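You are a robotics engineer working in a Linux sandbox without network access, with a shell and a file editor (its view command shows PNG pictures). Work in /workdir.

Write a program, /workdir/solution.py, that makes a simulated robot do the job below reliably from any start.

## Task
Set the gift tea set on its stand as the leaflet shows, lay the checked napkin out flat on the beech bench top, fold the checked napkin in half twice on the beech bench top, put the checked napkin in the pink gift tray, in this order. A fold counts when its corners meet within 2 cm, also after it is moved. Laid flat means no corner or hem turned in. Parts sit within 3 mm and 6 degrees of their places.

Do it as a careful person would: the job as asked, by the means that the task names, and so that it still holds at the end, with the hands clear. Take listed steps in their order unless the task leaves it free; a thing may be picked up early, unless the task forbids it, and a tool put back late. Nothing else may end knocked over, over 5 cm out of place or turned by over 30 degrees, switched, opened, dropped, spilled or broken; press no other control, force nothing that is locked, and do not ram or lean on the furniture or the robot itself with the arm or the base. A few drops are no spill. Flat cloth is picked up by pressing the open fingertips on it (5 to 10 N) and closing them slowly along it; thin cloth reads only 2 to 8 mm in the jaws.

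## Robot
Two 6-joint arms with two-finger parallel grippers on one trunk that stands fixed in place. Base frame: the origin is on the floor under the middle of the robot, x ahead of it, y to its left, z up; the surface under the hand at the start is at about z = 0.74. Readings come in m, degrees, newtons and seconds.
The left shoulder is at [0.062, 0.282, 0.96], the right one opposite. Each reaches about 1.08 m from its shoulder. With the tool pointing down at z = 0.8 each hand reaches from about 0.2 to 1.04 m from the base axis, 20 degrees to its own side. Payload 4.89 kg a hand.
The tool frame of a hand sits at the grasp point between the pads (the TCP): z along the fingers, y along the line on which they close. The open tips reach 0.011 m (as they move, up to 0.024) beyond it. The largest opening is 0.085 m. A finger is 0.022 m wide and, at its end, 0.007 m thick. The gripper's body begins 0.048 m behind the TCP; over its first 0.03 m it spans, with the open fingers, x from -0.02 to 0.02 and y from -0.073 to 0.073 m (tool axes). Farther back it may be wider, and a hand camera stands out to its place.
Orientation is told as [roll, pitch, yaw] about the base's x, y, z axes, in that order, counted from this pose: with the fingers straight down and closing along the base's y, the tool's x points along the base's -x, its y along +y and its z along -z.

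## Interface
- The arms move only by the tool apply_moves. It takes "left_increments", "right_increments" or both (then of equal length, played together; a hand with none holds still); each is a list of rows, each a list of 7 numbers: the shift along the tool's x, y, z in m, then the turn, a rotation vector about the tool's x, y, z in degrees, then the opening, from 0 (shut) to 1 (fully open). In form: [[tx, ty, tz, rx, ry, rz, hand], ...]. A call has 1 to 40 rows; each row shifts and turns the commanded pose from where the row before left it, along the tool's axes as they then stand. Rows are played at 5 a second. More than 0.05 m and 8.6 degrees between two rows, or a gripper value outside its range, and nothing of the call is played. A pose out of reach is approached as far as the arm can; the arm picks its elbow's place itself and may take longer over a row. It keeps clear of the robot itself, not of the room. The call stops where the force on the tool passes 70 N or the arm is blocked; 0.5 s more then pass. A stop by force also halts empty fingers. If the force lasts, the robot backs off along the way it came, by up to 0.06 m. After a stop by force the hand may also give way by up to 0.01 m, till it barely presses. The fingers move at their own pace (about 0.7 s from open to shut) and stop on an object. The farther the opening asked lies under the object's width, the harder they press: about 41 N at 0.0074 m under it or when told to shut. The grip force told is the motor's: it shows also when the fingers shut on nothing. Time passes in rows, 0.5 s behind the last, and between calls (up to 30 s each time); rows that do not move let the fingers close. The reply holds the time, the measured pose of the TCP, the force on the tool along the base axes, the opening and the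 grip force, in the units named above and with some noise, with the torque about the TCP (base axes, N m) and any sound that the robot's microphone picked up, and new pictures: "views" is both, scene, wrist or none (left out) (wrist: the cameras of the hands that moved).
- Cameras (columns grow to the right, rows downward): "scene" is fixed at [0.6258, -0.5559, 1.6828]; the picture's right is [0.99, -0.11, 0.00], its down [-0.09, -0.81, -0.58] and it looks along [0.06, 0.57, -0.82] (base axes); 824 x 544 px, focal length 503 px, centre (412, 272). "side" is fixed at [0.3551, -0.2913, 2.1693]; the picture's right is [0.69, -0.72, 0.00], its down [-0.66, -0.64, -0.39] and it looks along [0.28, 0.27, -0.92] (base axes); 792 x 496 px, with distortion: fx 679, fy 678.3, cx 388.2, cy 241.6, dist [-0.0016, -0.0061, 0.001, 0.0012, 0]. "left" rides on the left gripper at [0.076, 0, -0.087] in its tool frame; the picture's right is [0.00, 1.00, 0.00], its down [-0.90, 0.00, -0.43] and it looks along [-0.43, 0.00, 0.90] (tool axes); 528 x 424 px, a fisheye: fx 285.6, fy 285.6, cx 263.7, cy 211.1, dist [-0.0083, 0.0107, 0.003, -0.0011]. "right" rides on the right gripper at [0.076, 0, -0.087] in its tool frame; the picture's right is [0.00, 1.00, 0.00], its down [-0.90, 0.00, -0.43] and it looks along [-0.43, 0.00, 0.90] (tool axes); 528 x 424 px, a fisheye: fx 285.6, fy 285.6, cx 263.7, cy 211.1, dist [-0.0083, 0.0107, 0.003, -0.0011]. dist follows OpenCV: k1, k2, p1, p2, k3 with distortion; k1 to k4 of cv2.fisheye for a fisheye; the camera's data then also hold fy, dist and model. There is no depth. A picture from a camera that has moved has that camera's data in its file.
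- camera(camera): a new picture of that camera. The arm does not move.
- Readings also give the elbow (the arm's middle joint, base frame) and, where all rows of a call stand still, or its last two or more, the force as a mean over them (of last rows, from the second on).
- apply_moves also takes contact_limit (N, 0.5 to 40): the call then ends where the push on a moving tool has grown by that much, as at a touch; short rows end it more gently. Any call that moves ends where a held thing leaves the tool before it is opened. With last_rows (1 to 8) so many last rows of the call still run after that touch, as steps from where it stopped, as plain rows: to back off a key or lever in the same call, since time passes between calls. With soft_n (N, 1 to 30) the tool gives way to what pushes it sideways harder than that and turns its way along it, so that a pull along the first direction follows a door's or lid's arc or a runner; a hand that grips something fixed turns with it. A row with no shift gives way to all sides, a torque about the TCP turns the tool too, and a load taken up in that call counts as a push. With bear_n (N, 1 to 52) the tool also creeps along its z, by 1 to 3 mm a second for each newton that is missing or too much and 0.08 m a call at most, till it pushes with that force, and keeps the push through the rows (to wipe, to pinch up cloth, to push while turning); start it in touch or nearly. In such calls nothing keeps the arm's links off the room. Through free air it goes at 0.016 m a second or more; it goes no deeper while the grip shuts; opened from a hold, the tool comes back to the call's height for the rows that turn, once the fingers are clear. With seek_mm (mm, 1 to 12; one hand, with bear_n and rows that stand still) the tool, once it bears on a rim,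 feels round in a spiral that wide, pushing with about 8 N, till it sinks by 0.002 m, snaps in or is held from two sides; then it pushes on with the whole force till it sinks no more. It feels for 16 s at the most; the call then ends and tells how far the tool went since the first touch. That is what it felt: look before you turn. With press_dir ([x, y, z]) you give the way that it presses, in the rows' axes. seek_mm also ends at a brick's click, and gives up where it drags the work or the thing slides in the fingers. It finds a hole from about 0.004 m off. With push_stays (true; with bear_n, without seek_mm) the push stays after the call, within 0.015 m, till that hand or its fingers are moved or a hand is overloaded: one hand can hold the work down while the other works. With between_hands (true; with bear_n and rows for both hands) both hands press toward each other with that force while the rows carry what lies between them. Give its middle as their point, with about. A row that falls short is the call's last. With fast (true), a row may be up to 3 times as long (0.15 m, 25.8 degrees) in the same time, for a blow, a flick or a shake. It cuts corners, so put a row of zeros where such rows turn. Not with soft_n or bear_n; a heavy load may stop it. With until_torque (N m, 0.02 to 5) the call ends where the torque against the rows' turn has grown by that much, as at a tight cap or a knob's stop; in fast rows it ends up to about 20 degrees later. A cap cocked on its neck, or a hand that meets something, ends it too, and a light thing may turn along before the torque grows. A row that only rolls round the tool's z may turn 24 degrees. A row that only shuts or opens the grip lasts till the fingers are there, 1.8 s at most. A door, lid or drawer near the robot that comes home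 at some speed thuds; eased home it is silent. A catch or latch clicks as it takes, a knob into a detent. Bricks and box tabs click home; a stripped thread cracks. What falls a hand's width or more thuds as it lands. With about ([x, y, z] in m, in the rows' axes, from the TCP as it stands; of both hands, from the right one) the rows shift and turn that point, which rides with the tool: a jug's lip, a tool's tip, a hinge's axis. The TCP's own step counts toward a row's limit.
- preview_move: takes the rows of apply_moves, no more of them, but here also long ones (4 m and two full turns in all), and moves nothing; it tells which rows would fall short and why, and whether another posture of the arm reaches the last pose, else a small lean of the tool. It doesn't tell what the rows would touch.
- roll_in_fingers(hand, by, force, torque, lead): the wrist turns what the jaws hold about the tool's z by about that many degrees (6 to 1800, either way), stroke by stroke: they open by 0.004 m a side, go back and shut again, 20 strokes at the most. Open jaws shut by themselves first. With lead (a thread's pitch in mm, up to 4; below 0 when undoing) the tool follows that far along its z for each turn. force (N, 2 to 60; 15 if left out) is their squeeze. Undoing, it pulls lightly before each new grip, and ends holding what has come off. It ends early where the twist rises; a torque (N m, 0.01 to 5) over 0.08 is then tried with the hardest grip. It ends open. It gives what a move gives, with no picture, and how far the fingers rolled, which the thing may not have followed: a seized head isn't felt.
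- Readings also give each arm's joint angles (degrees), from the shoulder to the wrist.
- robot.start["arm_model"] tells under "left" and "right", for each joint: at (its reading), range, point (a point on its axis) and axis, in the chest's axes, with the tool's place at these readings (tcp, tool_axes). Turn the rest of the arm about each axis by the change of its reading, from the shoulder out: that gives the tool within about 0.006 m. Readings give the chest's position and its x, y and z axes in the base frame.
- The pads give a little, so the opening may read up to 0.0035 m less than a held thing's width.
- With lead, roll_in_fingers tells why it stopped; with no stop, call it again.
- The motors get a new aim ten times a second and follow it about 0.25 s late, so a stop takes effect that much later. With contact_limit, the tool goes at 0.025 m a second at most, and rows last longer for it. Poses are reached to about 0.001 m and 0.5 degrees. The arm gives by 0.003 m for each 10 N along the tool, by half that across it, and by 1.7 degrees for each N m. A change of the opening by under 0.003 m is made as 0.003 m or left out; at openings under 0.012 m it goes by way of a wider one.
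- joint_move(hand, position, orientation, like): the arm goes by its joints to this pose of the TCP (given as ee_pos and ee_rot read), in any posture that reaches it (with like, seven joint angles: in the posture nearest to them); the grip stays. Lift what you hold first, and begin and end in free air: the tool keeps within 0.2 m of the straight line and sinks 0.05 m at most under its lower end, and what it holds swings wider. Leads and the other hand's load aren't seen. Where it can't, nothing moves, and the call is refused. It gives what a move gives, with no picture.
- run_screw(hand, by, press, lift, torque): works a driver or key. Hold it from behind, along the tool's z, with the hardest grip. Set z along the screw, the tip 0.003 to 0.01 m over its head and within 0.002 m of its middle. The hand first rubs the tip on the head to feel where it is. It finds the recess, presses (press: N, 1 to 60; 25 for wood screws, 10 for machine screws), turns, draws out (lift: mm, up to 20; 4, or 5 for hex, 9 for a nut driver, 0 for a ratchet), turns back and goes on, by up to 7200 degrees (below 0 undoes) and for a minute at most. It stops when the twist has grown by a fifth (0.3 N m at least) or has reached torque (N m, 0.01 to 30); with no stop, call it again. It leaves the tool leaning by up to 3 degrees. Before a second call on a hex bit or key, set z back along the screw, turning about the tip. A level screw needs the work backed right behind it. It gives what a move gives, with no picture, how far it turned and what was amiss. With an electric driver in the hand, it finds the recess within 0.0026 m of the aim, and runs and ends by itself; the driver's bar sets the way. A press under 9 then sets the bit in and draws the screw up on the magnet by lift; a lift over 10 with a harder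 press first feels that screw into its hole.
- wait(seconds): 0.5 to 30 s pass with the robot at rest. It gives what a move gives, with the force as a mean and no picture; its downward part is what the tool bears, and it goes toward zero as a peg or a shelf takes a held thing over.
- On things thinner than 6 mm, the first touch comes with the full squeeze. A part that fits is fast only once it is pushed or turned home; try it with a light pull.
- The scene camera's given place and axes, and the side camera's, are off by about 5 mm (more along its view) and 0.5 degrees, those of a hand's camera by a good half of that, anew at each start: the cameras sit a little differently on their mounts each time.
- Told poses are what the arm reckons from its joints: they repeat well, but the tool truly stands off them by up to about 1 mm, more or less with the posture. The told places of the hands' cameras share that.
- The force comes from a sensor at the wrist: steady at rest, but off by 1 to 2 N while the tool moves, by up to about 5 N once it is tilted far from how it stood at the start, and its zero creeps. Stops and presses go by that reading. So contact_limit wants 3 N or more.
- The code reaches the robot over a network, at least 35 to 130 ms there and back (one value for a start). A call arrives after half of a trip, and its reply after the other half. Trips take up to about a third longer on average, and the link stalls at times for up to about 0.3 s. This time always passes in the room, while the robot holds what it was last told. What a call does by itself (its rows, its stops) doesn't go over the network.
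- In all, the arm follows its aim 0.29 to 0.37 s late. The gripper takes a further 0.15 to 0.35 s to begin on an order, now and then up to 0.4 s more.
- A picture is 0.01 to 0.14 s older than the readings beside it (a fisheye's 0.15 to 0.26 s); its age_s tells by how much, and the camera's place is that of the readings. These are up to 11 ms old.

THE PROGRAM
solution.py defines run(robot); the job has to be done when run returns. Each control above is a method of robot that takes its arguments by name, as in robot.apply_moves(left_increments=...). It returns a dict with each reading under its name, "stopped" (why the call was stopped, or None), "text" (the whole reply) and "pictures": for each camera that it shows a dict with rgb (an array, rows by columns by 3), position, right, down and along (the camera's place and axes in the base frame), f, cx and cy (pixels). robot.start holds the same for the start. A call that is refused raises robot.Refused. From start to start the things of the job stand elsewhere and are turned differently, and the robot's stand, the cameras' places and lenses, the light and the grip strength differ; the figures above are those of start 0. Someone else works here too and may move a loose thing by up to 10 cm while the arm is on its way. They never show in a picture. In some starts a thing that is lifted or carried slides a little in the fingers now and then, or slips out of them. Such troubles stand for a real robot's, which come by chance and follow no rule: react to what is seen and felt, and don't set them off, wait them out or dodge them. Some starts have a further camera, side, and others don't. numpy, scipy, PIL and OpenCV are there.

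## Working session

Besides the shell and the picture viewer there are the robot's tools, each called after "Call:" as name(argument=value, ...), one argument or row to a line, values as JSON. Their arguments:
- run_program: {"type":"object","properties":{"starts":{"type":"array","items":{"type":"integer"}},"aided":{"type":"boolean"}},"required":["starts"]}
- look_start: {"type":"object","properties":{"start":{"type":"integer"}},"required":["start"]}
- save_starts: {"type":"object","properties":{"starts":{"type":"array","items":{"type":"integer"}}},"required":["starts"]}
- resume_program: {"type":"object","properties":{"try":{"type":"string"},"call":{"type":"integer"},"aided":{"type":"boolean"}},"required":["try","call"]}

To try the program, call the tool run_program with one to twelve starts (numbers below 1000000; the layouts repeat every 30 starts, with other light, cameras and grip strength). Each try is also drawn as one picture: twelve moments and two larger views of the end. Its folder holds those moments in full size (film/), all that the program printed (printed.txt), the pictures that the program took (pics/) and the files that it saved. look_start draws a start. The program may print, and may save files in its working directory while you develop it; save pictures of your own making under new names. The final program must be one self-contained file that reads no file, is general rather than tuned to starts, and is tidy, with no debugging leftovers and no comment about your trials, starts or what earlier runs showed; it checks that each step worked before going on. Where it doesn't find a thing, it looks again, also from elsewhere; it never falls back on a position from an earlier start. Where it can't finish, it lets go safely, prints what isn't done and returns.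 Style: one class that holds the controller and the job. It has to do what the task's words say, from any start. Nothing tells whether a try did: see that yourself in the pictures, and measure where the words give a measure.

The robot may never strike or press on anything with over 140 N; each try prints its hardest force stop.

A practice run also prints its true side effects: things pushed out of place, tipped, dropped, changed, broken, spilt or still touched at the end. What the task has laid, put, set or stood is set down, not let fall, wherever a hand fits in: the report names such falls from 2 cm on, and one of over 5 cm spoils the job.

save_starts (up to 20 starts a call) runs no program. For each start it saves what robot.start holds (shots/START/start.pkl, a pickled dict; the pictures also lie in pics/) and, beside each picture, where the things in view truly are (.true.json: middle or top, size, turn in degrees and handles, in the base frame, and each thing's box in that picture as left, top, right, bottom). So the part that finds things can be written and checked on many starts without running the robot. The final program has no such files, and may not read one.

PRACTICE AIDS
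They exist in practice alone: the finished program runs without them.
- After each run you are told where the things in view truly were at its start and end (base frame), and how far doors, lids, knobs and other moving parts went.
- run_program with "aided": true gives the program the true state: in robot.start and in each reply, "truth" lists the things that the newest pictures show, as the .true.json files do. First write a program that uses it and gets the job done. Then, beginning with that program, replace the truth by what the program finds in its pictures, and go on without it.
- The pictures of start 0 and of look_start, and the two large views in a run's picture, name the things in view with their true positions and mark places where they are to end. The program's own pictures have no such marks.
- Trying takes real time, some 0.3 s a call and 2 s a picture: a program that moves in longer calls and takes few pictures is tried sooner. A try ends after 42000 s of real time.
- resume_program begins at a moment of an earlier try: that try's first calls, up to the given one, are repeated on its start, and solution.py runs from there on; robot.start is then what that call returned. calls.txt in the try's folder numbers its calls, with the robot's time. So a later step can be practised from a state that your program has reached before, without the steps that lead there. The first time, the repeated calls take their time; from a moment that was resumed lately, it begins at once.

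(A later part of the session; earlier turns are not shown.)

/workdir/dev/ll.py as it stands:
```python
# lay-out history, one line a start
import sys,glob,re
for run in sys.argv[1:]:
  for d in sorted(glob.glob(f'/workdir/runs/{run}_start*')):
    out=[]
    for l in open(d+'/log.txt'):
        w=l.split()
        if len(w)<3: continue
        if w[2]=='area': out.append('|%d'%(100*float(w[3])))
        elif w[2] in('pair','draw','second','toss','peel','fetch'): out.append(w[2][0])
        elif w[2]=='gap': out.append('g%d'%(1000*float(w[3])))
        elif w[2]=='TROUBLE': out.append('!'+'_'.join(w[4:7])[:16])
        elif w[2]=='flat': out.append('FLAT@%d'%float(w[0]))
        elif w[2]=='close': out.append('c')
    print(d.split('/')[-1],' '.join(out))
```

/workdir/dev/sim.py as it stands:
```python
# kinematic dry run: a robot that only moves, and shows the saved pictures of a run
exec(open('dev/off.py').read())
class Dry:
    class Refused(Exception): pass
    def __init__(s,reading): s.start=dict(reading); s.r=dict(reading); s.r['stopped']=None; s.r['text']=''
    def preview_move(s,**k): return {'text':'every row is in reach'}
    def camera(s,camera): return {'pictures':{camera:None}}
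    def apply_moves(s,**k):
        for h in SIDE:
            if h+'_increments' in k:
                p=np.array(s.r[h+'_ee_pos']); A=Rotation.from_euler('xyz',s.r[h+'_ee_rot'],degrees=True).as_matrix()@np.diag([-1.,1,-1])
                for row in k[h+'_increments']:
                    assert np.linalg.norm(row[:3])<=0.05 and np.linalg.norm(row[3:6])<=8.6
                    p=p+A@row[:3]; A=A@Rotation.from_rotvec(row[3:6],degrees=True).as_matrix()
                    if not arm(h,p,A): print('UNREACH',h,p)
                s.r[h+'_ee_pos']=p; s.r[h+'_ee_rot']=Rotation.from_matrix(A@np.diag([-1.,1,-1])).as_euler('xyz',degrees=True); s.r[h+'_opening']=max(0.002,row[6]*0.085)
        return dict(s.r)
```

```bash
cd /workdir && (OMP_NUM_THREADS=1 python3 dev/t_rand.py 'range(30,330)' > /tmp/rand1.txt 2>&1 &) ; for d in runs/074_start*; do grep -q "REL end" $d/log.txt || continue; echo "== $(basename $d)"; grep -E "REL (before|released2|smoothed|loaded|end)" $d/log.txt | awk '{$1="";$2="";$3=""; print}' | tac | awk '!s[$1]++' | tac; done; python3 dev/ll.py 074 | cut -c1-900
```

```text
== 074_start61
   before -285,6,-1 -6,10,4 -9,3,1 -286,2,-10 max 10 top 15
   released2 -5,9,7 -4,9,6 -9,2,1 -8,1,14 max 13 top 25
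   smoothed -5,8,6 -4,8,6 -9,2,1 -9,0,13 max 12 top 25
   loaded 1,0,6 -3,2,5 0,0,18 1,-2,5 max 14 top 23
   end 0,0,6 0,4,5 0,0,18 0,-2,5 max 14 top 24
== 074_start63
   before -10,7,4 -287,9,-2 -280,5,7 -4,24,8 max 18 top 15
   released2 -10,7,4 -11,11,12 -7,11,5 -3,24,8 max 18 top 21
   smoothed -10,6,5 -11,9,12 -8,10,6 -2,24,8 max 19 top 21
   loaded 3,-3,6 0,-4,5 1,0,7 -6,8,5 max 16 top 25
   end 1,-5,6 -1,-4,5 0,-1,7 0,11,5 max 17 top 25
== 074_start64
   before -289,1,2 -282,3,0 -1,17,1 -7,8,1 max 11 top 17
   released2 2,17,7 -18,7,13 -2,16,1 -9,6,1 max 24 top 20
   smoothed 3,15,6 -17,7,10 -2,16,1 -10,5,1 max 23 top 20
   loaded -7,0,7 7,-3,5 0,4,14 1,-1,15 max 15 top 19
   end -7,0,7 7,-1,5 0,3,14 1,-1,15 max 15 top 18
== 074_start71
   before -1,11,6 -284,2,-6 -286,-4,3 -7,8,11 max 12 top 13
   released2 -2,9,3 -3,9,12 4,8,5 -6,6,11 max 13 top 33
   smoothed -2,10,3 -2,9,11 5,8,5 -5,5,10 max 12 top 32
   loaded 0,3,10 3,-1,5 -4,-1,8 2,-1,8 max 9 top 21
   end -1,2,10 3,0,5 -3,-3,8 1,0,8 max 8 top 22
== 074_start77
   before -290,12,-1 -283,0,-4 -7,4,6 -9,14,2 max 14 top 19
   released2 -3,17,8 -9,4,11 -6,2,3 -8,13,1 max 16 top 38
   smoothed -3,17,8 -9,4,11 -6,1,3 -8,12,1 max 17 top 38
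   loaded 0,3,5 1,-6,5 0,-7,12 -1,11,10 max 19 top 34
   end 0,2,5 0,-7,5 -1,-7,12 0,12,10 max 20 top 34
== 074_start78
   before -288,8,-1 -289,5,10 -10,2,5 -3,21,1 max 21 top 17
   released2 -13,10,16 -8,4,4 -10,1,4 -4,20,1 max 20 top 24
   smoothed -11,9,15 -6,3,3 -9,1,3 -4,20,1 max 20 top 24
   loaded 2,-1,5 0,-5,5 0,-6,7 -3,13,15 max 22 top 22
   end 2,-1,5 -1,-5,5 0,-5,7 -2,13,15 max 22 top 22
== 074_start85
   before -288,6,-6 -293,22,-8 -12,12,1 -10,13,1 max 17 top 15
   released2 -8,9,17 -6,22,17 -13,12,1 -8,12,1 max 20 top 23
   smoothed -7,8,13 -5,21,13 -13,12,1 -5,8,1 max 18 top 23
   loaded 0,-2,5 -1,13,4 4,-3,11 -2,-6,10 max 21 top 27
   end 0,-2,5 -3,12,4 4,-2,11 -1,-7,10 max 21 top 27
== 074_start86
   before -290,11,-3 -287,1,1 -8,5,1 -9,11,1 max 11 top 16
   released2 -10,9,13 -6,0,8 -9,4,1 -10,10,1 max 13 top 23
   smoothed -9,8,10 -6,0,3 -9,4,1 -9,10,1 max 11 top 23
   loaded 3,-1,5 -1,-5,11 0,0,12 0,6,12 max 12 top 17
   end 2,-2,5 -3,-3,11 0,0,11 1,5,11 max 11 top 16
== 074_start89
   before -4,12,1 -9,5,1 -289,-6,0 -285,0,-2 max 9 top 15
   released2 -5,12,1 -7,6,1 -2,5,12 -7,10,11 max 13 top 22
   smoothed -4,11,1 -6,5,1 -2,5,6 -7,10,8 max 9 top 22
   loaded 0,0,11 0,-1,10 -1,0,9 1,2,5 max 7 top 17
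   end 0,0,11 0,-1,10 -1,-1,9 1,2,5 max 6 top 17
074_start61 !move_was_stopped |34 d s g270 !move_was_stopped |28 p g268 |41 d s g270 |53 d !pinch_came_up |52 d s g262 |56 d s g230 |78 p g262 |94 c FLAT@973
074_start63 !move_was_stopped !move_was_stopped |26 d s g241 |79 p g262 |94 c c c c p g262 |94 c c p g254 |95 c FLAT@1173
074_start64 |30 d s g247 |93 c c p g254 |95 c c c c p !left_hand_fell |38 d s g270 |43 d s g254 |52 p g219 |83 p g224 |85 p g227 |84 p g223 |86 p g236 |85 p g229 |86 p g224 |86 p g221 |86 p g254 |83 p g254 |93 c FLAT@1602
074_start70 !fingers_met_some !fingers_met_some !fingers_met_some !fingers_met_some !fingers_met_some !fingers_met_some !fingers_met_some !fingers_met_some !fingers_met_some !fingers_met_some !fingers_met_some !fingers_met_some
074_start71 !move_was_stopped |30 d !pinch_came_up |32 d s g268 |31 d s g270 |59 p g262 |94 p g254 |95 c c p g246 |95 p g254 |96 c c p g238 |95 c c c FLAT@1273 !1_Trouble("the_n |49 p g254 |47 d !second_corner_is |25 d s g249 |51 d s g270 |55 d s g235 |92 c c c p g262 |93 c c p g270 |95 c c FLAT@2101
074_start77 |26 d s g183 |59 d s g234 |85 p g262 |95 c FLAT@679 !1_Trouble("the_n |50 p g262 |48 d s g254 |48 d s g249 |48 d s g243 |97 c FLAT@1086 !1_Trouble("the_n |48 p g254 |47 d s g254 |45 d !second_corner_is |33 d s g262 |48 d s g270 |38 d s g246 |84 p g254 |93 c FLAT@1665 !3_Trouble("the_n !3_Trouble("the_n |25 f |34 d s g264 |56 p g254 |94 c FLAT@2121 !1_Trouble("the_n |50 p g254 |47 d s g254 |39 p g271 |38 d s g238 |83 p g254 |95 c FLAT@2522 !1_Trouble("the_n |50 p g262 |47 d s g246 |47 d s g270 |36 p g254 |45 d s g270 |48 d s g270 |41 d s g270 |88 p g262 |90 p g270 |91 p g246 |92 p g262 |91 p g246 |92 p g254 |95 c c p g254 |94 c FLAT@3602 !1_Trouble("the_n |50 p g262 |48 d s g262 |43 d !second_corner_is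 |21 d s g223 |51 d s g228 |91 p g246 |93 p g254 |93 c c p g238 |96 c c p g254 |94 c c FLAT@4455
074_start78 |32 d s g264 |94 c c p g254 |95 c c c c p g246 |95 c FLAT@890
074_start79 !move_was_stopped
074_start80 !move_was_stopped
074_start85 |28 d s g270 |32 d s g262 |87 p g262 |95 c FLAT@680
074_start86 |27 d s g266 |32 d s g270 |41 p g258 |81 p g234 |84 p g232 |91 p g254 |94 c c FLAT@871
074_start89 |26 d s g232 |90 p !move_was_stopped |93 c c p g238 |94 c FLAT@729
```

```bash
cd /workdir && ls && wc -l src/*.py && wc -l /tmp/rand1.txt && grep -c . /tmp/rand1.txt && grep -E "FAIL|LOOP" /tmp/rand1.txt | head -50; ps aux | grep t_rand | head; cat dev/t_rand.py
```

```text
__pycache__
dev
final.py
lg.sh
mk.sh
mont.py
pics
runs
shots
solution.py
src
src_061
src_067
src_068
src_073
src_074
start0
truth.py
v
   227 src/a_head.py
   178 src/a_model.py
   267 src/b_motion.py
   149 src/c_scene.py
   381 src/d_tea.py
    74 src/e_tray.py
   449 src/f_cloth.py
   186 src/g_fold.py
    51 src/h_job.py
  1962 total
2 /tmp/rand1.txt
2
agent     5201  0.0  0.0   4320  2596 ?        S    12:03   0:00 grep t_rand
# tea planner on the 30 layouts (seeds < 30) and on mixed ones: t_rand.py FROM TO [v]
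exec(open('dev/sim.py').read())
from multiprocessing import Pool
import time
L=pickle.load(open('dev/L30.pkl','rb')); START=pickle.load(open('/workdir/shots/0/start.pkl','rb'))
np.set_printoptions(precision=3,suppress=True,linewidth=200,legacy='1.25')
def snap(j,kind,pose):
    if angle(pose[1][:,2],UP)<10: c=middle_of(kind,pose); A=turn(UP,bearing_of(pose[1][:,0])); pose=(c-A@MIDDLE[kind],A)
    b=balls_of(kind,pose); low=(b[:,2]-b[:,3]).min()-BENCH
    return pose[0]+min((fl-low for fl in (0,BOARD[2],BOARD[2]-LID_HOLE*(kind=='lid'))),key=abs)*UP,pose[1]
def world(seed):
    rng=np.random.default_rng(seed)
    while True:
        a,b=(seed,seed) if seed<30 else (rng.choice([0,8,19,20,24,7,3,4,15]) if rng.random()<0.3 else rng.integers(30),rng.integers(30))
        j=TeaSetJob(Dry(START)); j.__dict__.update(L[b]); j.L=[]; j.log=lambda *x:j.L.append(x)
        fa=(L[a]['board'][0],turn(UP,L[a]['board'][1])); fb=(j.board[0],turn(UP,j.board[1]+180*(seed>=30 and rng.random()<0.5))); j.loose=[]; ok=True
        for kind,pose in L[a]['loose']:
            pose=snap(j,kind,joined(fb,within(fa,pose))); t=angle(pose[1][:,2],UP)
            if seed>=30:
                for k in range(20):
                    c=middle_of(kind,pose); A=turn(UP,rng.uniform(0,360))@pose[1] if t<10 or t>80 or kind=='lid' else pose[1]; new=(c-A@MIDDLE[kind],A); B=balls_of(kind,new); O=j.obstacles()
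                    if (box_gap(B[:,:3],j.stand,STAND)-B[:,3]).min()>0.003 and (t<80 and kind!='lid' or t<10 or (box_gap(B[:,:3],j.board,BOARD)-B[:,3]).min()>-0.001) and j.leaflet_gap(B[:,:3]).min()>0.04 \
                       and np.linalg.norm(j.heap[:,:2]-c[:2],axis=1).min()>0.03 and (np.linalg.norm(B[:,None,:3]-O[:,:3],axis=-1)-B[:,3:]-O[:,3]).min()>0.004: pose=new; break
                else: ok=False
            j.loose.append((kind,pose))
        if ok: j.park('right'); return j,a,b
def f(seed):
    j,a,b=world(seed); out=[]; t0=time.time(); j.shoot=lambda h:1
    for slot,kind in enumerate(ORDER):
        missed=[]; o=kind[0]
        for attempt in range(7):
            goal=j.place_of(slot)
            spare={i:np.linalg.norm(p[0]-goal[0])+sum(np.linalg.norm(p[0]-q)<0.015 for q in missed) for i,(n,p) in enumerate(j.loose) if n==kind}
            pose=j.loose.pop(min(spare,key=spare.get))[1]; o+='%d>'%angle(pose[1][:,2],UP)
            if len(j.look_round(middle_of(kind,pose)))<3: o+='(views)'
            try: grip,w,over,end=j.plan_carry(kind,pose,goal)
            except Trouble: o+='X'; missed.append(pose[0]); j.loose.append((kind,pose)); 
            else:
                o+='h'*(j.play<PLAY)
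                if end is goal: break
                j.loose.append((kind,end if angle(end[1][:,2],UP)>50 else (level(end[0],BENCH),Rotation.from_rotvec(swing(end[1][:,2],UP)).as_matrix()@end[1])))
            if len(missed)>=len(spare): return '%d (%d,%d) FAIL %s %s'%(seed,a,b,' '.join(out),o)
        else: return '%d (%d,%d) LOOP %s %s'%(seed,a,b,' '.join(out),o)
        j.placed[slot]=within(j.stand_frame(),goal); out.append(o)
    return '%d (%d,%d) ok %s %.0fs'%(seed,a,b,' '.join(out),time.time()-t0)
if __name__=='__main__':
  with Pool(2) as pool:
    for l in pool.imap(f,eval(sys.argv[1])): print(l,flush=True)
```

```bash
cd /workdir && cat src/a_head.py src/a_model.py
```

```text
"""Sets the gift tea set on its stand, then lays out, folds and trays the checked napkin."""
import contextlib
import functools
import itertools

import cv2
import numpy as np
from scipy.ndimage import gaussian_filter1d, map_coordinates
from scipy.optimize import least_squares, minimize
from scipy.spatial.transform import Rotation

UP = np.array([0.0, 0.0, 1.0])
SIDE = {"left": 1, "right": -1}
OTHER = {"left": "right", "right": "left"}

# The robot: lengths in m, openings as fractions of the widest one.
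JAWS = 0.085
TIP = 0.024
CAMERA = np.array([0.076, 0.0, -0.087])
JOINT_LOW = np.array([-165, -42, 16, -60, 22, -170])
JOINT_HIGH = np.array([165, 105, 154, 265, 158, 170])
LINK_RADII = np.array([0.06, 0.06, 0.05, 0.05, 0.05, 0.045, 0.035, 0.035, 0.02])
PAD_EDGES = np.array([[[12.4, 42.6, -21.3], [12.4, 42.6, 1.7]], [[8.9, 43.1, 10.7], [8.9, 47.6, 10.7]],
                      [[-4.6, 42.6, 10.7], [6.4, 42.6, 10.7]]]) / 1000

# The things of the job: half length, half width and height.
BENCH, BENCH_SIDES = 0.74, (0.78, 1.25)
STAND = (0.1, 0.058, 0.014)
BOARD = (0.115, 0.07, 0.013)
TRAY = (0.11, 0.11, 0.022)
NAPKIN = 0.297
SEATS = np.array([[0.0, 0.0245], [-0.072, -0.0315], [-0.024, -0.0315], [0.024, -0.0315], [0.072, -0.0315]])
SEAT_RADII = np.array([0.0194, 0.0157, 0.0157, 0.0157, 0.0157])

# Sideways shifts for looking again, the length of cloth that a pinch gathers, and the seconds after which to give up.
SHIFTS = (0.0, 0.07, -0.07)
GATHER = 0.036
TIME_LIMIT = 5000


def unit(v):
    v = np.asarray(v, float)
    return v / (np.linalg.norm(v) + 1e-12)


def level(v, z=0.0):
    """The point over or under v at the height z."""
    return np.array([v[0], v[1], z], float)


def heading(degrees):
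    return np.array([np.cos(np.radians(degrees)), np.sin(np.radians(degrees)), 0.0])


def bearing_of(v):
    return np.degrees(np.arctan2(v[1], v[0]))


def angle(a, b):
    return np.degrees(np.arccos(np.clip(unit(a) @ unit(b), -1, 1)))


def turn(axis, degrees):
    return Rotation.from_rotvec(unit(axis) * np.radians(degrees)).as_matrix()


def swing(a, b):
    """The shortest turn that takes the direction a to b, as a rotation vector."""
    return unit(np.cross(a, b)) * np.radians(angle(a, b))


def tool(camera_side, toward=UP, lean=0.0):
    """Axes of a tool that points down, its body then leaned toward a level direction."""
    x = unit(level(camera_side))
    axes = np.column_stack([x, np.cross(-UP, x), -UP])
    return turn(np.cross(UP, toward), lean) @ axes if lean else axes


def project(picture, points):
    """Pixels at which a hand camera shows the points."""
    q = (points - picture["position"]) @ picture["axes"]
    r = np.hypot(q[..., 0], q[..., 1]) + 1e-12
    t = np.arctan2(r, q[..., 2])
    k, t2 = picture["dist"], t * t
    scale = t * (1 + t2 * (k[0] + t2 * (k[1] + t2 * (k[2] + t2 * k[3])))) / r
    return q[..., :2] * scale[..., None] * picture["focal"] + picture["centre"]


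def tones(image, blur=0.7):
    """Blueness, greenness and brightness of an image in which the beech is grey."""
    red, green, blue = np.log(cv2.GaussianBlur(image, (0, 0), blur) + 4).transpose(2, 0, 1)
    return blue - red, green - red - 0.45 * (blue - red), green


def grown(mask, cells):
    """The mask grown, or below zero shrunk, by so many cells."""
    size = 2 * int(round(abs(cells))) + 1
    disc = cv2.getStructuringElement(cv2.MORPH_ELLIPSE, (size, size))
    return (cv2.dilate if cells > 0 else cv2.erode)(mask.astype(np.uint8), disc) > 0


def blobs(mask, least):
    """The connected parts of a mask that have at least so many cells, largest first."""
    _, labels, stats, _ = cv2.connectedComponentsWithStats(mask.astype(np.uint8))
    areas = stats[1:, cv2.CC_STAT_AREA]
    return [labels == i + 1 for i in np.argsort(-areas) if areas[i] >= least]


def rectangle(points):
    """Middle, yaw and side lengths of the least rectangle round these points of the bench."""
    middle, sides, yaw = cv2.minAreaRect((points[:, :2] * 1000).astype(np.float32))
    return level(middle) / 1000 + BENCH * UP, yaw, np.array(sides) / 1000


def box_gap(points, place, size):
    """Distance of the points from a box that stands on the bench at place (middle, yaw); below zero inside."""
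    local = (points - place[0]) @ turn(UP, place[1])
    out = np.abs(local - [0, 0, size[2] - 1]) - [size[0], size[1], 1]
    return np.linalg.norm(np.maximum(out, 0), axis=-1) + np.minimum(out.max(-1), 0)


def arm(hand, p, axes):
    """Joint angles and link segments of the arm that holds its tool there; None out of reach."""
    side, z = SIDE[hand], axes[:, 2]
    base, wrist = np.array([0.06, 0.42 * side, 0.96]), p - 0.242 * z
    w = wrist - base
    radius = np.hypot(w[0], w[1])
    if radius < 0.15:
        return None
    pan = np.arctan2(w[1], w[0]) + side * np.arcsin(0.134 / radius)
    out = np.array([np.cos(pan), np.sin(pan), 0.0])
    inward = side * np.array([out[1], -out[0], 0.0])
    bend = unit(np.cross(inward, z)) * side
    u, v = w @ out - 0.1 * bend @ out, w[2] - 0.1 * bend[2]
    cosine = (u * u + v * v - 0.425 ** 2 - 0.392 ** 2) / (2 * 0.425 * 0.392)
    if abs(cosine) > 0.99:
        return None
    elbow = np.arccos(cosine)
    shoulder = np.arctan2(u, v) - np.arctan2(0.392 * np.sin(elbow), 0.425 + 0.392 * cosine)
    joints = np.degrees([-side * pan, shoulder, elbow, shoulder + elbow + np.arctan2(bend[2], bend @ out),
                         np.arccos(z @ inward), side * np.arctan2(-axes[:, 1] @ bend, -axes[:, 0] @ bend)])
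    joints[3] = (joints[3] + 76) % 360 - 76
    knee, cuff = base + 0.425 * (np.sin(shoulder) * out + np.cos(shoulder) * UP), base + u * out + v * UP
    links = [(base + 0.138 * inward, knee + 0.138 * inward), (knee + 0.16 * inward, knee), (knee, cuff),
             (cuff, cuff + 0.134 * inward), (wrist - 0.1 * bend, wrist), (wrist, p - 0.1 * z),
             (p + axes @ CAMERA, p + axes @ [-0.04, 0, -0.1]),
             (p + axes @ [0, -0.04, -0.05], p + axes @ [0, 0.04, -0.05]), (p - 0.05 * z, p)]
    return joints, np.array(links)


def link_points(links):
    steps = np.linspace(0, 1, 7)[None, :, None]
    return (links[:, :1] + (links[:, 1:] - links[:, :1]) * steps).reshape(-1, 3), np.repeat(LINK_RADII, 7)


def arm_gap(links, others):
    (a, ra), (b, rb) = link_points(links), link_points(others)
    return (np.linalg.norm(a[:, None] - b, axis=-1) - ra[:, None] - rb).min()


def reach(hand, p, axes):
    """Like arm, but None also where a joint is near its end."""
    found = arm(hand, p, axes)
    return found if found and (found[0] > JOINT_LOW).all() and (found[0] < JOINT_HIGH).all() else None


def tip_reach(opening):
    return np.interp(opening, [0, 0.15, 0.3, 0.45, 0.6, 0.8, 1], [23.9, 24.4, 23.7, 22.8, 20.7, 16.7, 10.9]) / 1000


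def gripper_sections(opening):
    """Cross-sections of one finger and its links: inner y, outer y, half width in x, z (tool axes)."""
    a, z = opening * JAWS / 2, tip_reach(opening)
    return np.array([[a, a + 0.008, 0.011, z], [a, a + 0.009, 0.011, z - 0.02], [a, a + 0.014, 0.011, z - 0.037],
                     [a, a + 0.031, 0.0135, z - 0.045], [a * 0.7, a + 0.033, 0.0195, z - 0.056],
                     [0, 0.06 + 0.013 * opening, 0.02, -0.062], [0, 0.05, 0.038, -0.08], [0, 0.045, 0.045, -0.2]])


def gripper_points(opening, spacing=0.006):
    """Points on the gripper and on its camera, in tool axes."""
    sections, points = gripper_sections(opening), []
    for a, b in zip(sections, sections[1:]):
        for t in np.linspace(0, 1, min(5, 2 + int((a[3] - b[3]) / spacing)))[:-1]:
            inner, outer, half, z = a + t * (b - a)
            points += [(x * half, s * y, z) for x in (-1, 0, 1) for y in np.linspace(inner, outer, 3) for s in (-1, 1)]
    box = CAMERA + np.array(list(itertools.product((-0.015, 0.02), (-0.022, 0, 0.022), (-0.03, 0.01))))
    return np.vstack([points, box])


def gripper_gap(balls, p, axes, opening):
    """Least distance of the balls (x, y, z, radius) from the gripper, for each of its poses."""
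    q = (balls[:, :3] - p[:, None]) @ axes
    *sizes, heights = gripper_sections(opening)[::-1].T
    inner, outer, half = (np.interp(q[..., 2], heights, size) for size in sizes)
    x, y = np.abs(q[..., 0]), np.abs(q[..., 1])
    out = np.stack([x - half, np.maximum(inner - y, y - outer), q[..., 2] - heights[-1]], -1)
    gap = np.linalg.norm(np.maximum(out, 0), axis=-1) + np.minimum(out.max(-1), 0)
    return (np.minimum(gap, np.linalg.norm(q - CAMERA, axis=-1) - 0.035) - balls[:, 3]).min(-1, initial=1.0)


def joined(frame, pose):
    """A pose (or many) that is given within a frame, in the frame's surroundings."""
    return frame[0] + pose[0] @ frame[1].T, frame[1] @ pose[1]


def within(frame, pose):
    return (pose[0] - frame[0]) @ frame[1], frame[1].T @ pose[1]


def between(hand, start, goal, fractions):
    """Poses on the way from start to goal; the tool rolls the way its last joint can go."""
    (p, axes), p1 = start, goal[0]
    tilt, roll = turns(hand, start, goal)
    return [(p + f * (p1 - p), Rotation.from_rotvec(tilt * f).as_matrix() @ axes @ turn(UP, roll * f))
            for f in fractions]


def turns(hand, start, goal):
    tilt = swing(start[1][:, 2], goal[1][:, 2])
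    rest = (Rotation.from_rotvec(tilt).as_matrix() @ start[1]).T @ goal[1]
    roll = np.degrees(np.arctan2(rest[1, 0], rest[0, 0]))
    a, b = arm(hand, *start), arm(hand, *goal)
    if a and b:
        roll += 360 * np.round((SIDE[hand] * (a[0][5] - b[0][5]) - roll) / 360)
    return tilt, roll


# Shapes of the parts in mm, x toward the pot's spout and the cup's handle. Each is made of coloured chains of level
# rings (x, z, radius of the ring, radius of its wire); two neighbours in a chain span a convex piece.
GREY, MAGENTA, ORANGE, OLIVE, DARK = (125, 125, 125), (150, 22, 140), (165, 72, 85), (105, 102, 28), (24, 22, 5)
SHAPES = {
    "pot": [(MAGENTA, [(0, 5.9, 13.1, 5.6)]),
            (OLIVE, [(0, 23.3, 3.5, 12.8), (0, 31.5, 7.2, 9.5)]),
            (OLIVE, [(13, 18.2, 0, 4.5), (21.1, 24.6, 0, 5.3), (27.1, 36.2, 0, 4), (34.8, 43.6, 0, 2.3)]),
            (OLIVE, [(-16, 19.5, 0, 2.6), (-24.5, 21.7, 0, 2.3), (-26.5, 30.6, 0, 2.6), (-23.9, 39.1, 0, 2.6),
                     (-19.7, 41.2, 0, 2.7), (-14, 39, 0, 2.6)]),
            (ORANGE, [(0, 41.7, 12.6, 1.8)]),
            (DARK, [(0, 43.4, 10.4, 0)])],
    "lid": [(OLIVE, [(0, 1.2, 6, 1.3), (0, 6.9, 6.6, 1.4)]),
            (OLIVE, [(0, 9.3, 8.7, 2.8), (0, 17, 3.2, 2.4)]),
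            (MAGENTA, [(0, 22.1, 0, 3.6)])],
    "cup": [(MAGENTA, [(0, 2.9, 12.1, 3)]),
            (OLIVE, [(0, 9.1, 5.4, 3.9), (0, 18.2, 9.2, 1.4)]),
            (OLIVE, [(9.2, 9.9, 0, 2), (14.8, 9.9, 0, 1.4), (17.5, 14.4, 0, 1.8), (15.5, 19.4, 0, 1.8), (9, 19, 0, 1.9)]),
            (MAGENTA, [(0, 21, 9, 1.8)]),
            (DARK, [(0, 21.8, 6.4, 0)])]}
MIDDLE = {"pot": 0.025 * UP, "lid": 0.011 * UP, "cup": 0.01 * UP}
RADIUS = {"pot": 0.042, "lid": 0.016, "cup": 0.021}
LYING = {"pot": (93, 78), "lid": (55, None), "cup": (106, 113)}
RIGHTING = {"pot": (8, 15, 22), "lid": (8, 15), "cup": (15, 25, 35, 45)}
ORDER = ("pot", "lid", "cup", "cup", "cup", "cup")
SEAT_FLOOR, LID_HEIGHT, LID_HOLE = 0.01, 0.037, 0.007
# Where the pads may hold a part: middle and width in mm, the line on which they close (None: any level one), cost.
HOLDS = {"pot": [((0, 0, 29), 36, (0, 1, 0), 0), ((4.2, 0, 37.1), 67.4, (0.99, 0, 0.14), 2), ((0, 0, 5.9), 37.4, None, 2)],
         "lid": [((0, 0, 9.3), 23, None, 0)],
         "cup": [((0, 0, 21), 21.6, None, 0), ((0, 0, 2.9), 30.2, None, 1)]}
PLAY = 0.012
CIRCLE = np.array([heading(a)[:2] for a in range(0, 360, 20)])


def pieces_of(shape, steps):
    """The convex pieces of a shape, each a colour and its balls (x, y, z, radius) in m."""
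    pieces = []
    for colour, rings in shape:
        for pair in list(zip(rings, rings[1:])) or [rings]:
            balls = [(x + ring * u, ring * v, z, wire) for x, z, ring, wire in np.linspace(pair[0], pair[-1], steps ** (len(pair) - 1))
                     for u, v in CIRCLE[:None if ring else 1]]
            pieces.append((colour, np.array(balls) / 1000))
    return pieces


PIECES = {kind: pieces_of(shape, 2) for kind, shape in SHAPES.items()}
BALLS = {kind: np.vstack([balls for _, balls in pieces_of(shape, 4)]) for kind, shape in SHAPES.items()}


def middle_of(kind, pose):
    return pose[0] + pose[1] @ MIDDLE[kind]


def balls_of(kind, pose):
    return np.column_stack([pose[0] + BALLS[kind][:, :3] @ pose[1].T, BALLS[kind][:, 3]])


@functools.cache
def grips(kind):
    """For each hold of a part: its width, and the tool poses in the part's axes that take it there, with their costs."""
    holds = []
    for middle, width, line, price in HOLDS[kind]:
        width, found = width / 1000, []
        for y in (unit(line), -unit(line)) if line else [heading(a) for a in range(0, 360, 15)]:
            x = unit(np.cross(UP, y))
            for lean in range(0, 360, 10):
                axes = turn(y, lean) @ np.column_stack([x, y, np.cross(x, y)])
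                found += [(np.array(middle) / 1000 + axes @ [aside, 0, depth - tip_reach(width / JAWS)], axes,
                           price + 0.005 / depth + (aside / 0.005) ** 2 + 3 * abs(y[0]) * (kind != "lid"))
                          for aside in (0, -0.004, 0.004, -0.007, 0.007) for depth in (0.002, 0.004, 0.008)]
        p, axes, cost = (np.array(column) for column in zip(*found))
        close, wide = (gripper_gap(BALLS[kind], p, axes, (width + play) / JAWS) for play in (0.004, PLAY))
        fit = (close > 0.0015) & (wide > 0.002)
        holds.append((width, p[fit], axes[fit], (cost + np.maximum(0, 0.005 - wide) / 0.002)[fit]))
    return holds


def marks(image, blur):
    """+1 where an image shows olive, -1 where it shows magenta or orange, 0 elsewhere."""
    green = tones(image, blur)[1]
    return np.clip((green - 0.05) / 0.22, 0, 1) - np.clip((-green - 0.1) / 0.45, 0, 1)


def paint(canvas, view, kind, pose):
    """Draws a part on a canvas that spans the view."""
    eye, scale = (view["eye"] - pose[0]) @ pose[1], len(canvas) / view["span"]
    for colour, balls in sorted(PIECES[kind], key=lambda piece: -abs(piece[1][0, 2] + piece[1][-1, 2] - 2 * eye[2])):
        q = (balls[:, :3] - eye) @ (pose[1].T @ view["axes"])
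        rim = (q[:, None, :2] + balls[:, None, 3:] * CIRCLE) / q[:, None, 2:] * scale + (len(canvas) - 1) / 2
        cv2.fillConvexPoly(canvas, cv2.convexHull((16 * rim.reshape(-1, 2)).astype(np.int32)), colour, shift=4)
    return canvas


def window(picture, centre, radius, cell, others=()):
    """What a picture shows round a point, as a plain camera aimed at it would see it, and the other parts there."""
    eye, n = picture["position"], int(2 * radius / cell)
    along, distance = unit(centre - eye), np.linalg.norm(centre - eye)
    right = unit(np.cross(picture["axes"][:, 1], along))
    down, steps = np.cross(along, right), (np.arange(n) - (n - 1) / 2) * cell
    u, v = project(picture, centre + steps[:, None] * right + steps[:, None, None] * down).astype(np.float32).transpose(2, 0, 1)
    view = {"eye": eye, "axes": np.column_stack([right, down, along]), "span": n * cell / distance,
            "marks": marks(cv2.remap(picture["rgb"], u, v, cv2.INTER_LINEAR), 0.6),
            "behind": np.full((3 * n, 3 * n, 3), GREY, np.uint8)}
    before = np.zeros((n, n, 3), np.uint8)
    for other in others:
        ray = middle_of(*other) - eye
        if angle(ray, along) < 40:
            paint(view["behind"] if np.linalg.norm(ray) > distance else before, view, *other)
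    view["seen"] = cv2.remap(picture["seen"], u, v, cv2.INTER_NEAREST) * ~grown(before.any(-1), 0.0015 / cell)
    return view


def expected(view, part=None):
    canvas = paint(view["behind"].copy(), view, *part) if part else view["behind"]
    return marks(cv2.resize(canvas, view["marks"].shape, interpolation=cv2.INTER_AREA).astype(np.float32), 1.1)


def misfit(views, kind, pose, blur):
    errors = [(expected(view, (kind, pose)) - view["marks"]) * view["seen"] for view in views]
    return np.concatenate([cv2.GaussianBlur(error, (0, 0), blur).ravel() for error in errors])


def mismatch(view, kind, pose):
    """How badly the part at this pose explains the view there: 0 if fully, 1 if it could as well be missing."""
    shape = paint(np.zeros((*view["marks"].shape, 3), np.uint8), view, kind, pose).any(-1)
    near, drawn = grown(shape, 3) * view["seen"], expected(view, (kind, pose))
    return (np.sum(near * (drawn - view["marks"]) ** 2) + 5) / (np.sum(near * (drawn - expected(view)) ** 2) + 5)


def nudged(kind, pose, change):
    """The pose shifted (mm) and turned about the part's middle (in steps of 3 degrees)."""
    axes = Rotation.from_rotvec(3 * change[3:], degrees=True).as_matrix() @ pose[1]
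    return middle_of(kind, pose) + change[:3] / 1000 - axes @ MIDDLE[kind], axes


def refine(views, kind, pose, blur, freedom=np.eye(6)):
    """The nearby pose at which the part best explains the views, and the error that is left."""
    errors, step = misfit(views, kind, pose, blur), 0.3 + 0.3 * blur
    for _ in range(8):
        slopes = np.column_stack([misfit(views, kind, nudged(kind, pose, step * way), blur)
                                  - misfit(views, kind, nudged(kind, pose, -step * way), blur) for way in freedom]) / (2 * step)
        change = -np.linalg.solve(slopes.T @ slopes + 0.3 * np.eye(len(freedom)), slopes.T @ errors) @ freedom
        trials = [nudged(kind, pose, share * np.clip(change, -6, 6)) for share in (0.5, 1, 2)]
        best, left = min(((trial, misfit(views, kind, trial, blur)) for trial in trials), key=lambda t: t[1] @ t[1])
        if left @ left > 0.998 * (errors @ errors):
            break
        pose, errors = best, left
    return pose, float(errors @ errors)


def centred(views, middle):
    """Where the rays through the coloured patches nearest to the views' middles meet."""
    matrix, target = 0.01 * np.eye(3), 0.01 * middle
    for view in views:
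        n = len(view["marks"])
        patches = [np.argwhere(patch) - (n - 1) / 2 for patch in blobs(grown(np.abs(view["marks"]) * view["seen"] > 0.4, 2), 60)]
        for patch in sorted(patches, key=lambda cells: np.linalg.norm(cells, axis=1).min())[:1]:
            ray = unit(view["axes"] @ [*(patch.mean(0)[::-1] * view["span"] / n), 1])
            across = np.eye(3) - np.outer(ray, ray)
            matrix, target = matrix + across, target + across @ view["eye"]
    return np.linalg.solve(matrix, target)


def search(views, kind, middle):
    """The best pose of a part whose middle is near that point, however it is turned, and the error that is left."""
    def error(pose, blur):
        return np.square(misfit(views, kind, pose, blur)).sum()

    spins = range(0, 360, 360 if kind == "lid" else 60)
    turned = [turn(heading(way), tilt) @ turn(UP, spin)
              for tilt, ways in ((0, 1), (35, 6), (65, 10), (95, 12), (125, 9), (155, 4), (180, 1))
              for way in np.arange(ways) * 360 / ways for spin in spins]
    starts = sorted(((middle - axes @ MIDDLE[kind], axes) for axes in turned), key=lambda pose: error(pose, 2.0))
    starts = starts[:5] + [next(pose for pose in starts if pose[1][2, 2] > 0.99)]
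    pose = min((refine(views, kind, start, 1.5) for start in starts), key=lambda fit: fit[1])[0]
    pose = min(((pose[0], pose[1] @ turn(UP, spin)) for spin in range(0, 360, 15)), key=lambda spun: error(spun, 1.0))
    return refine(views, kind, pose, 1.0)
```

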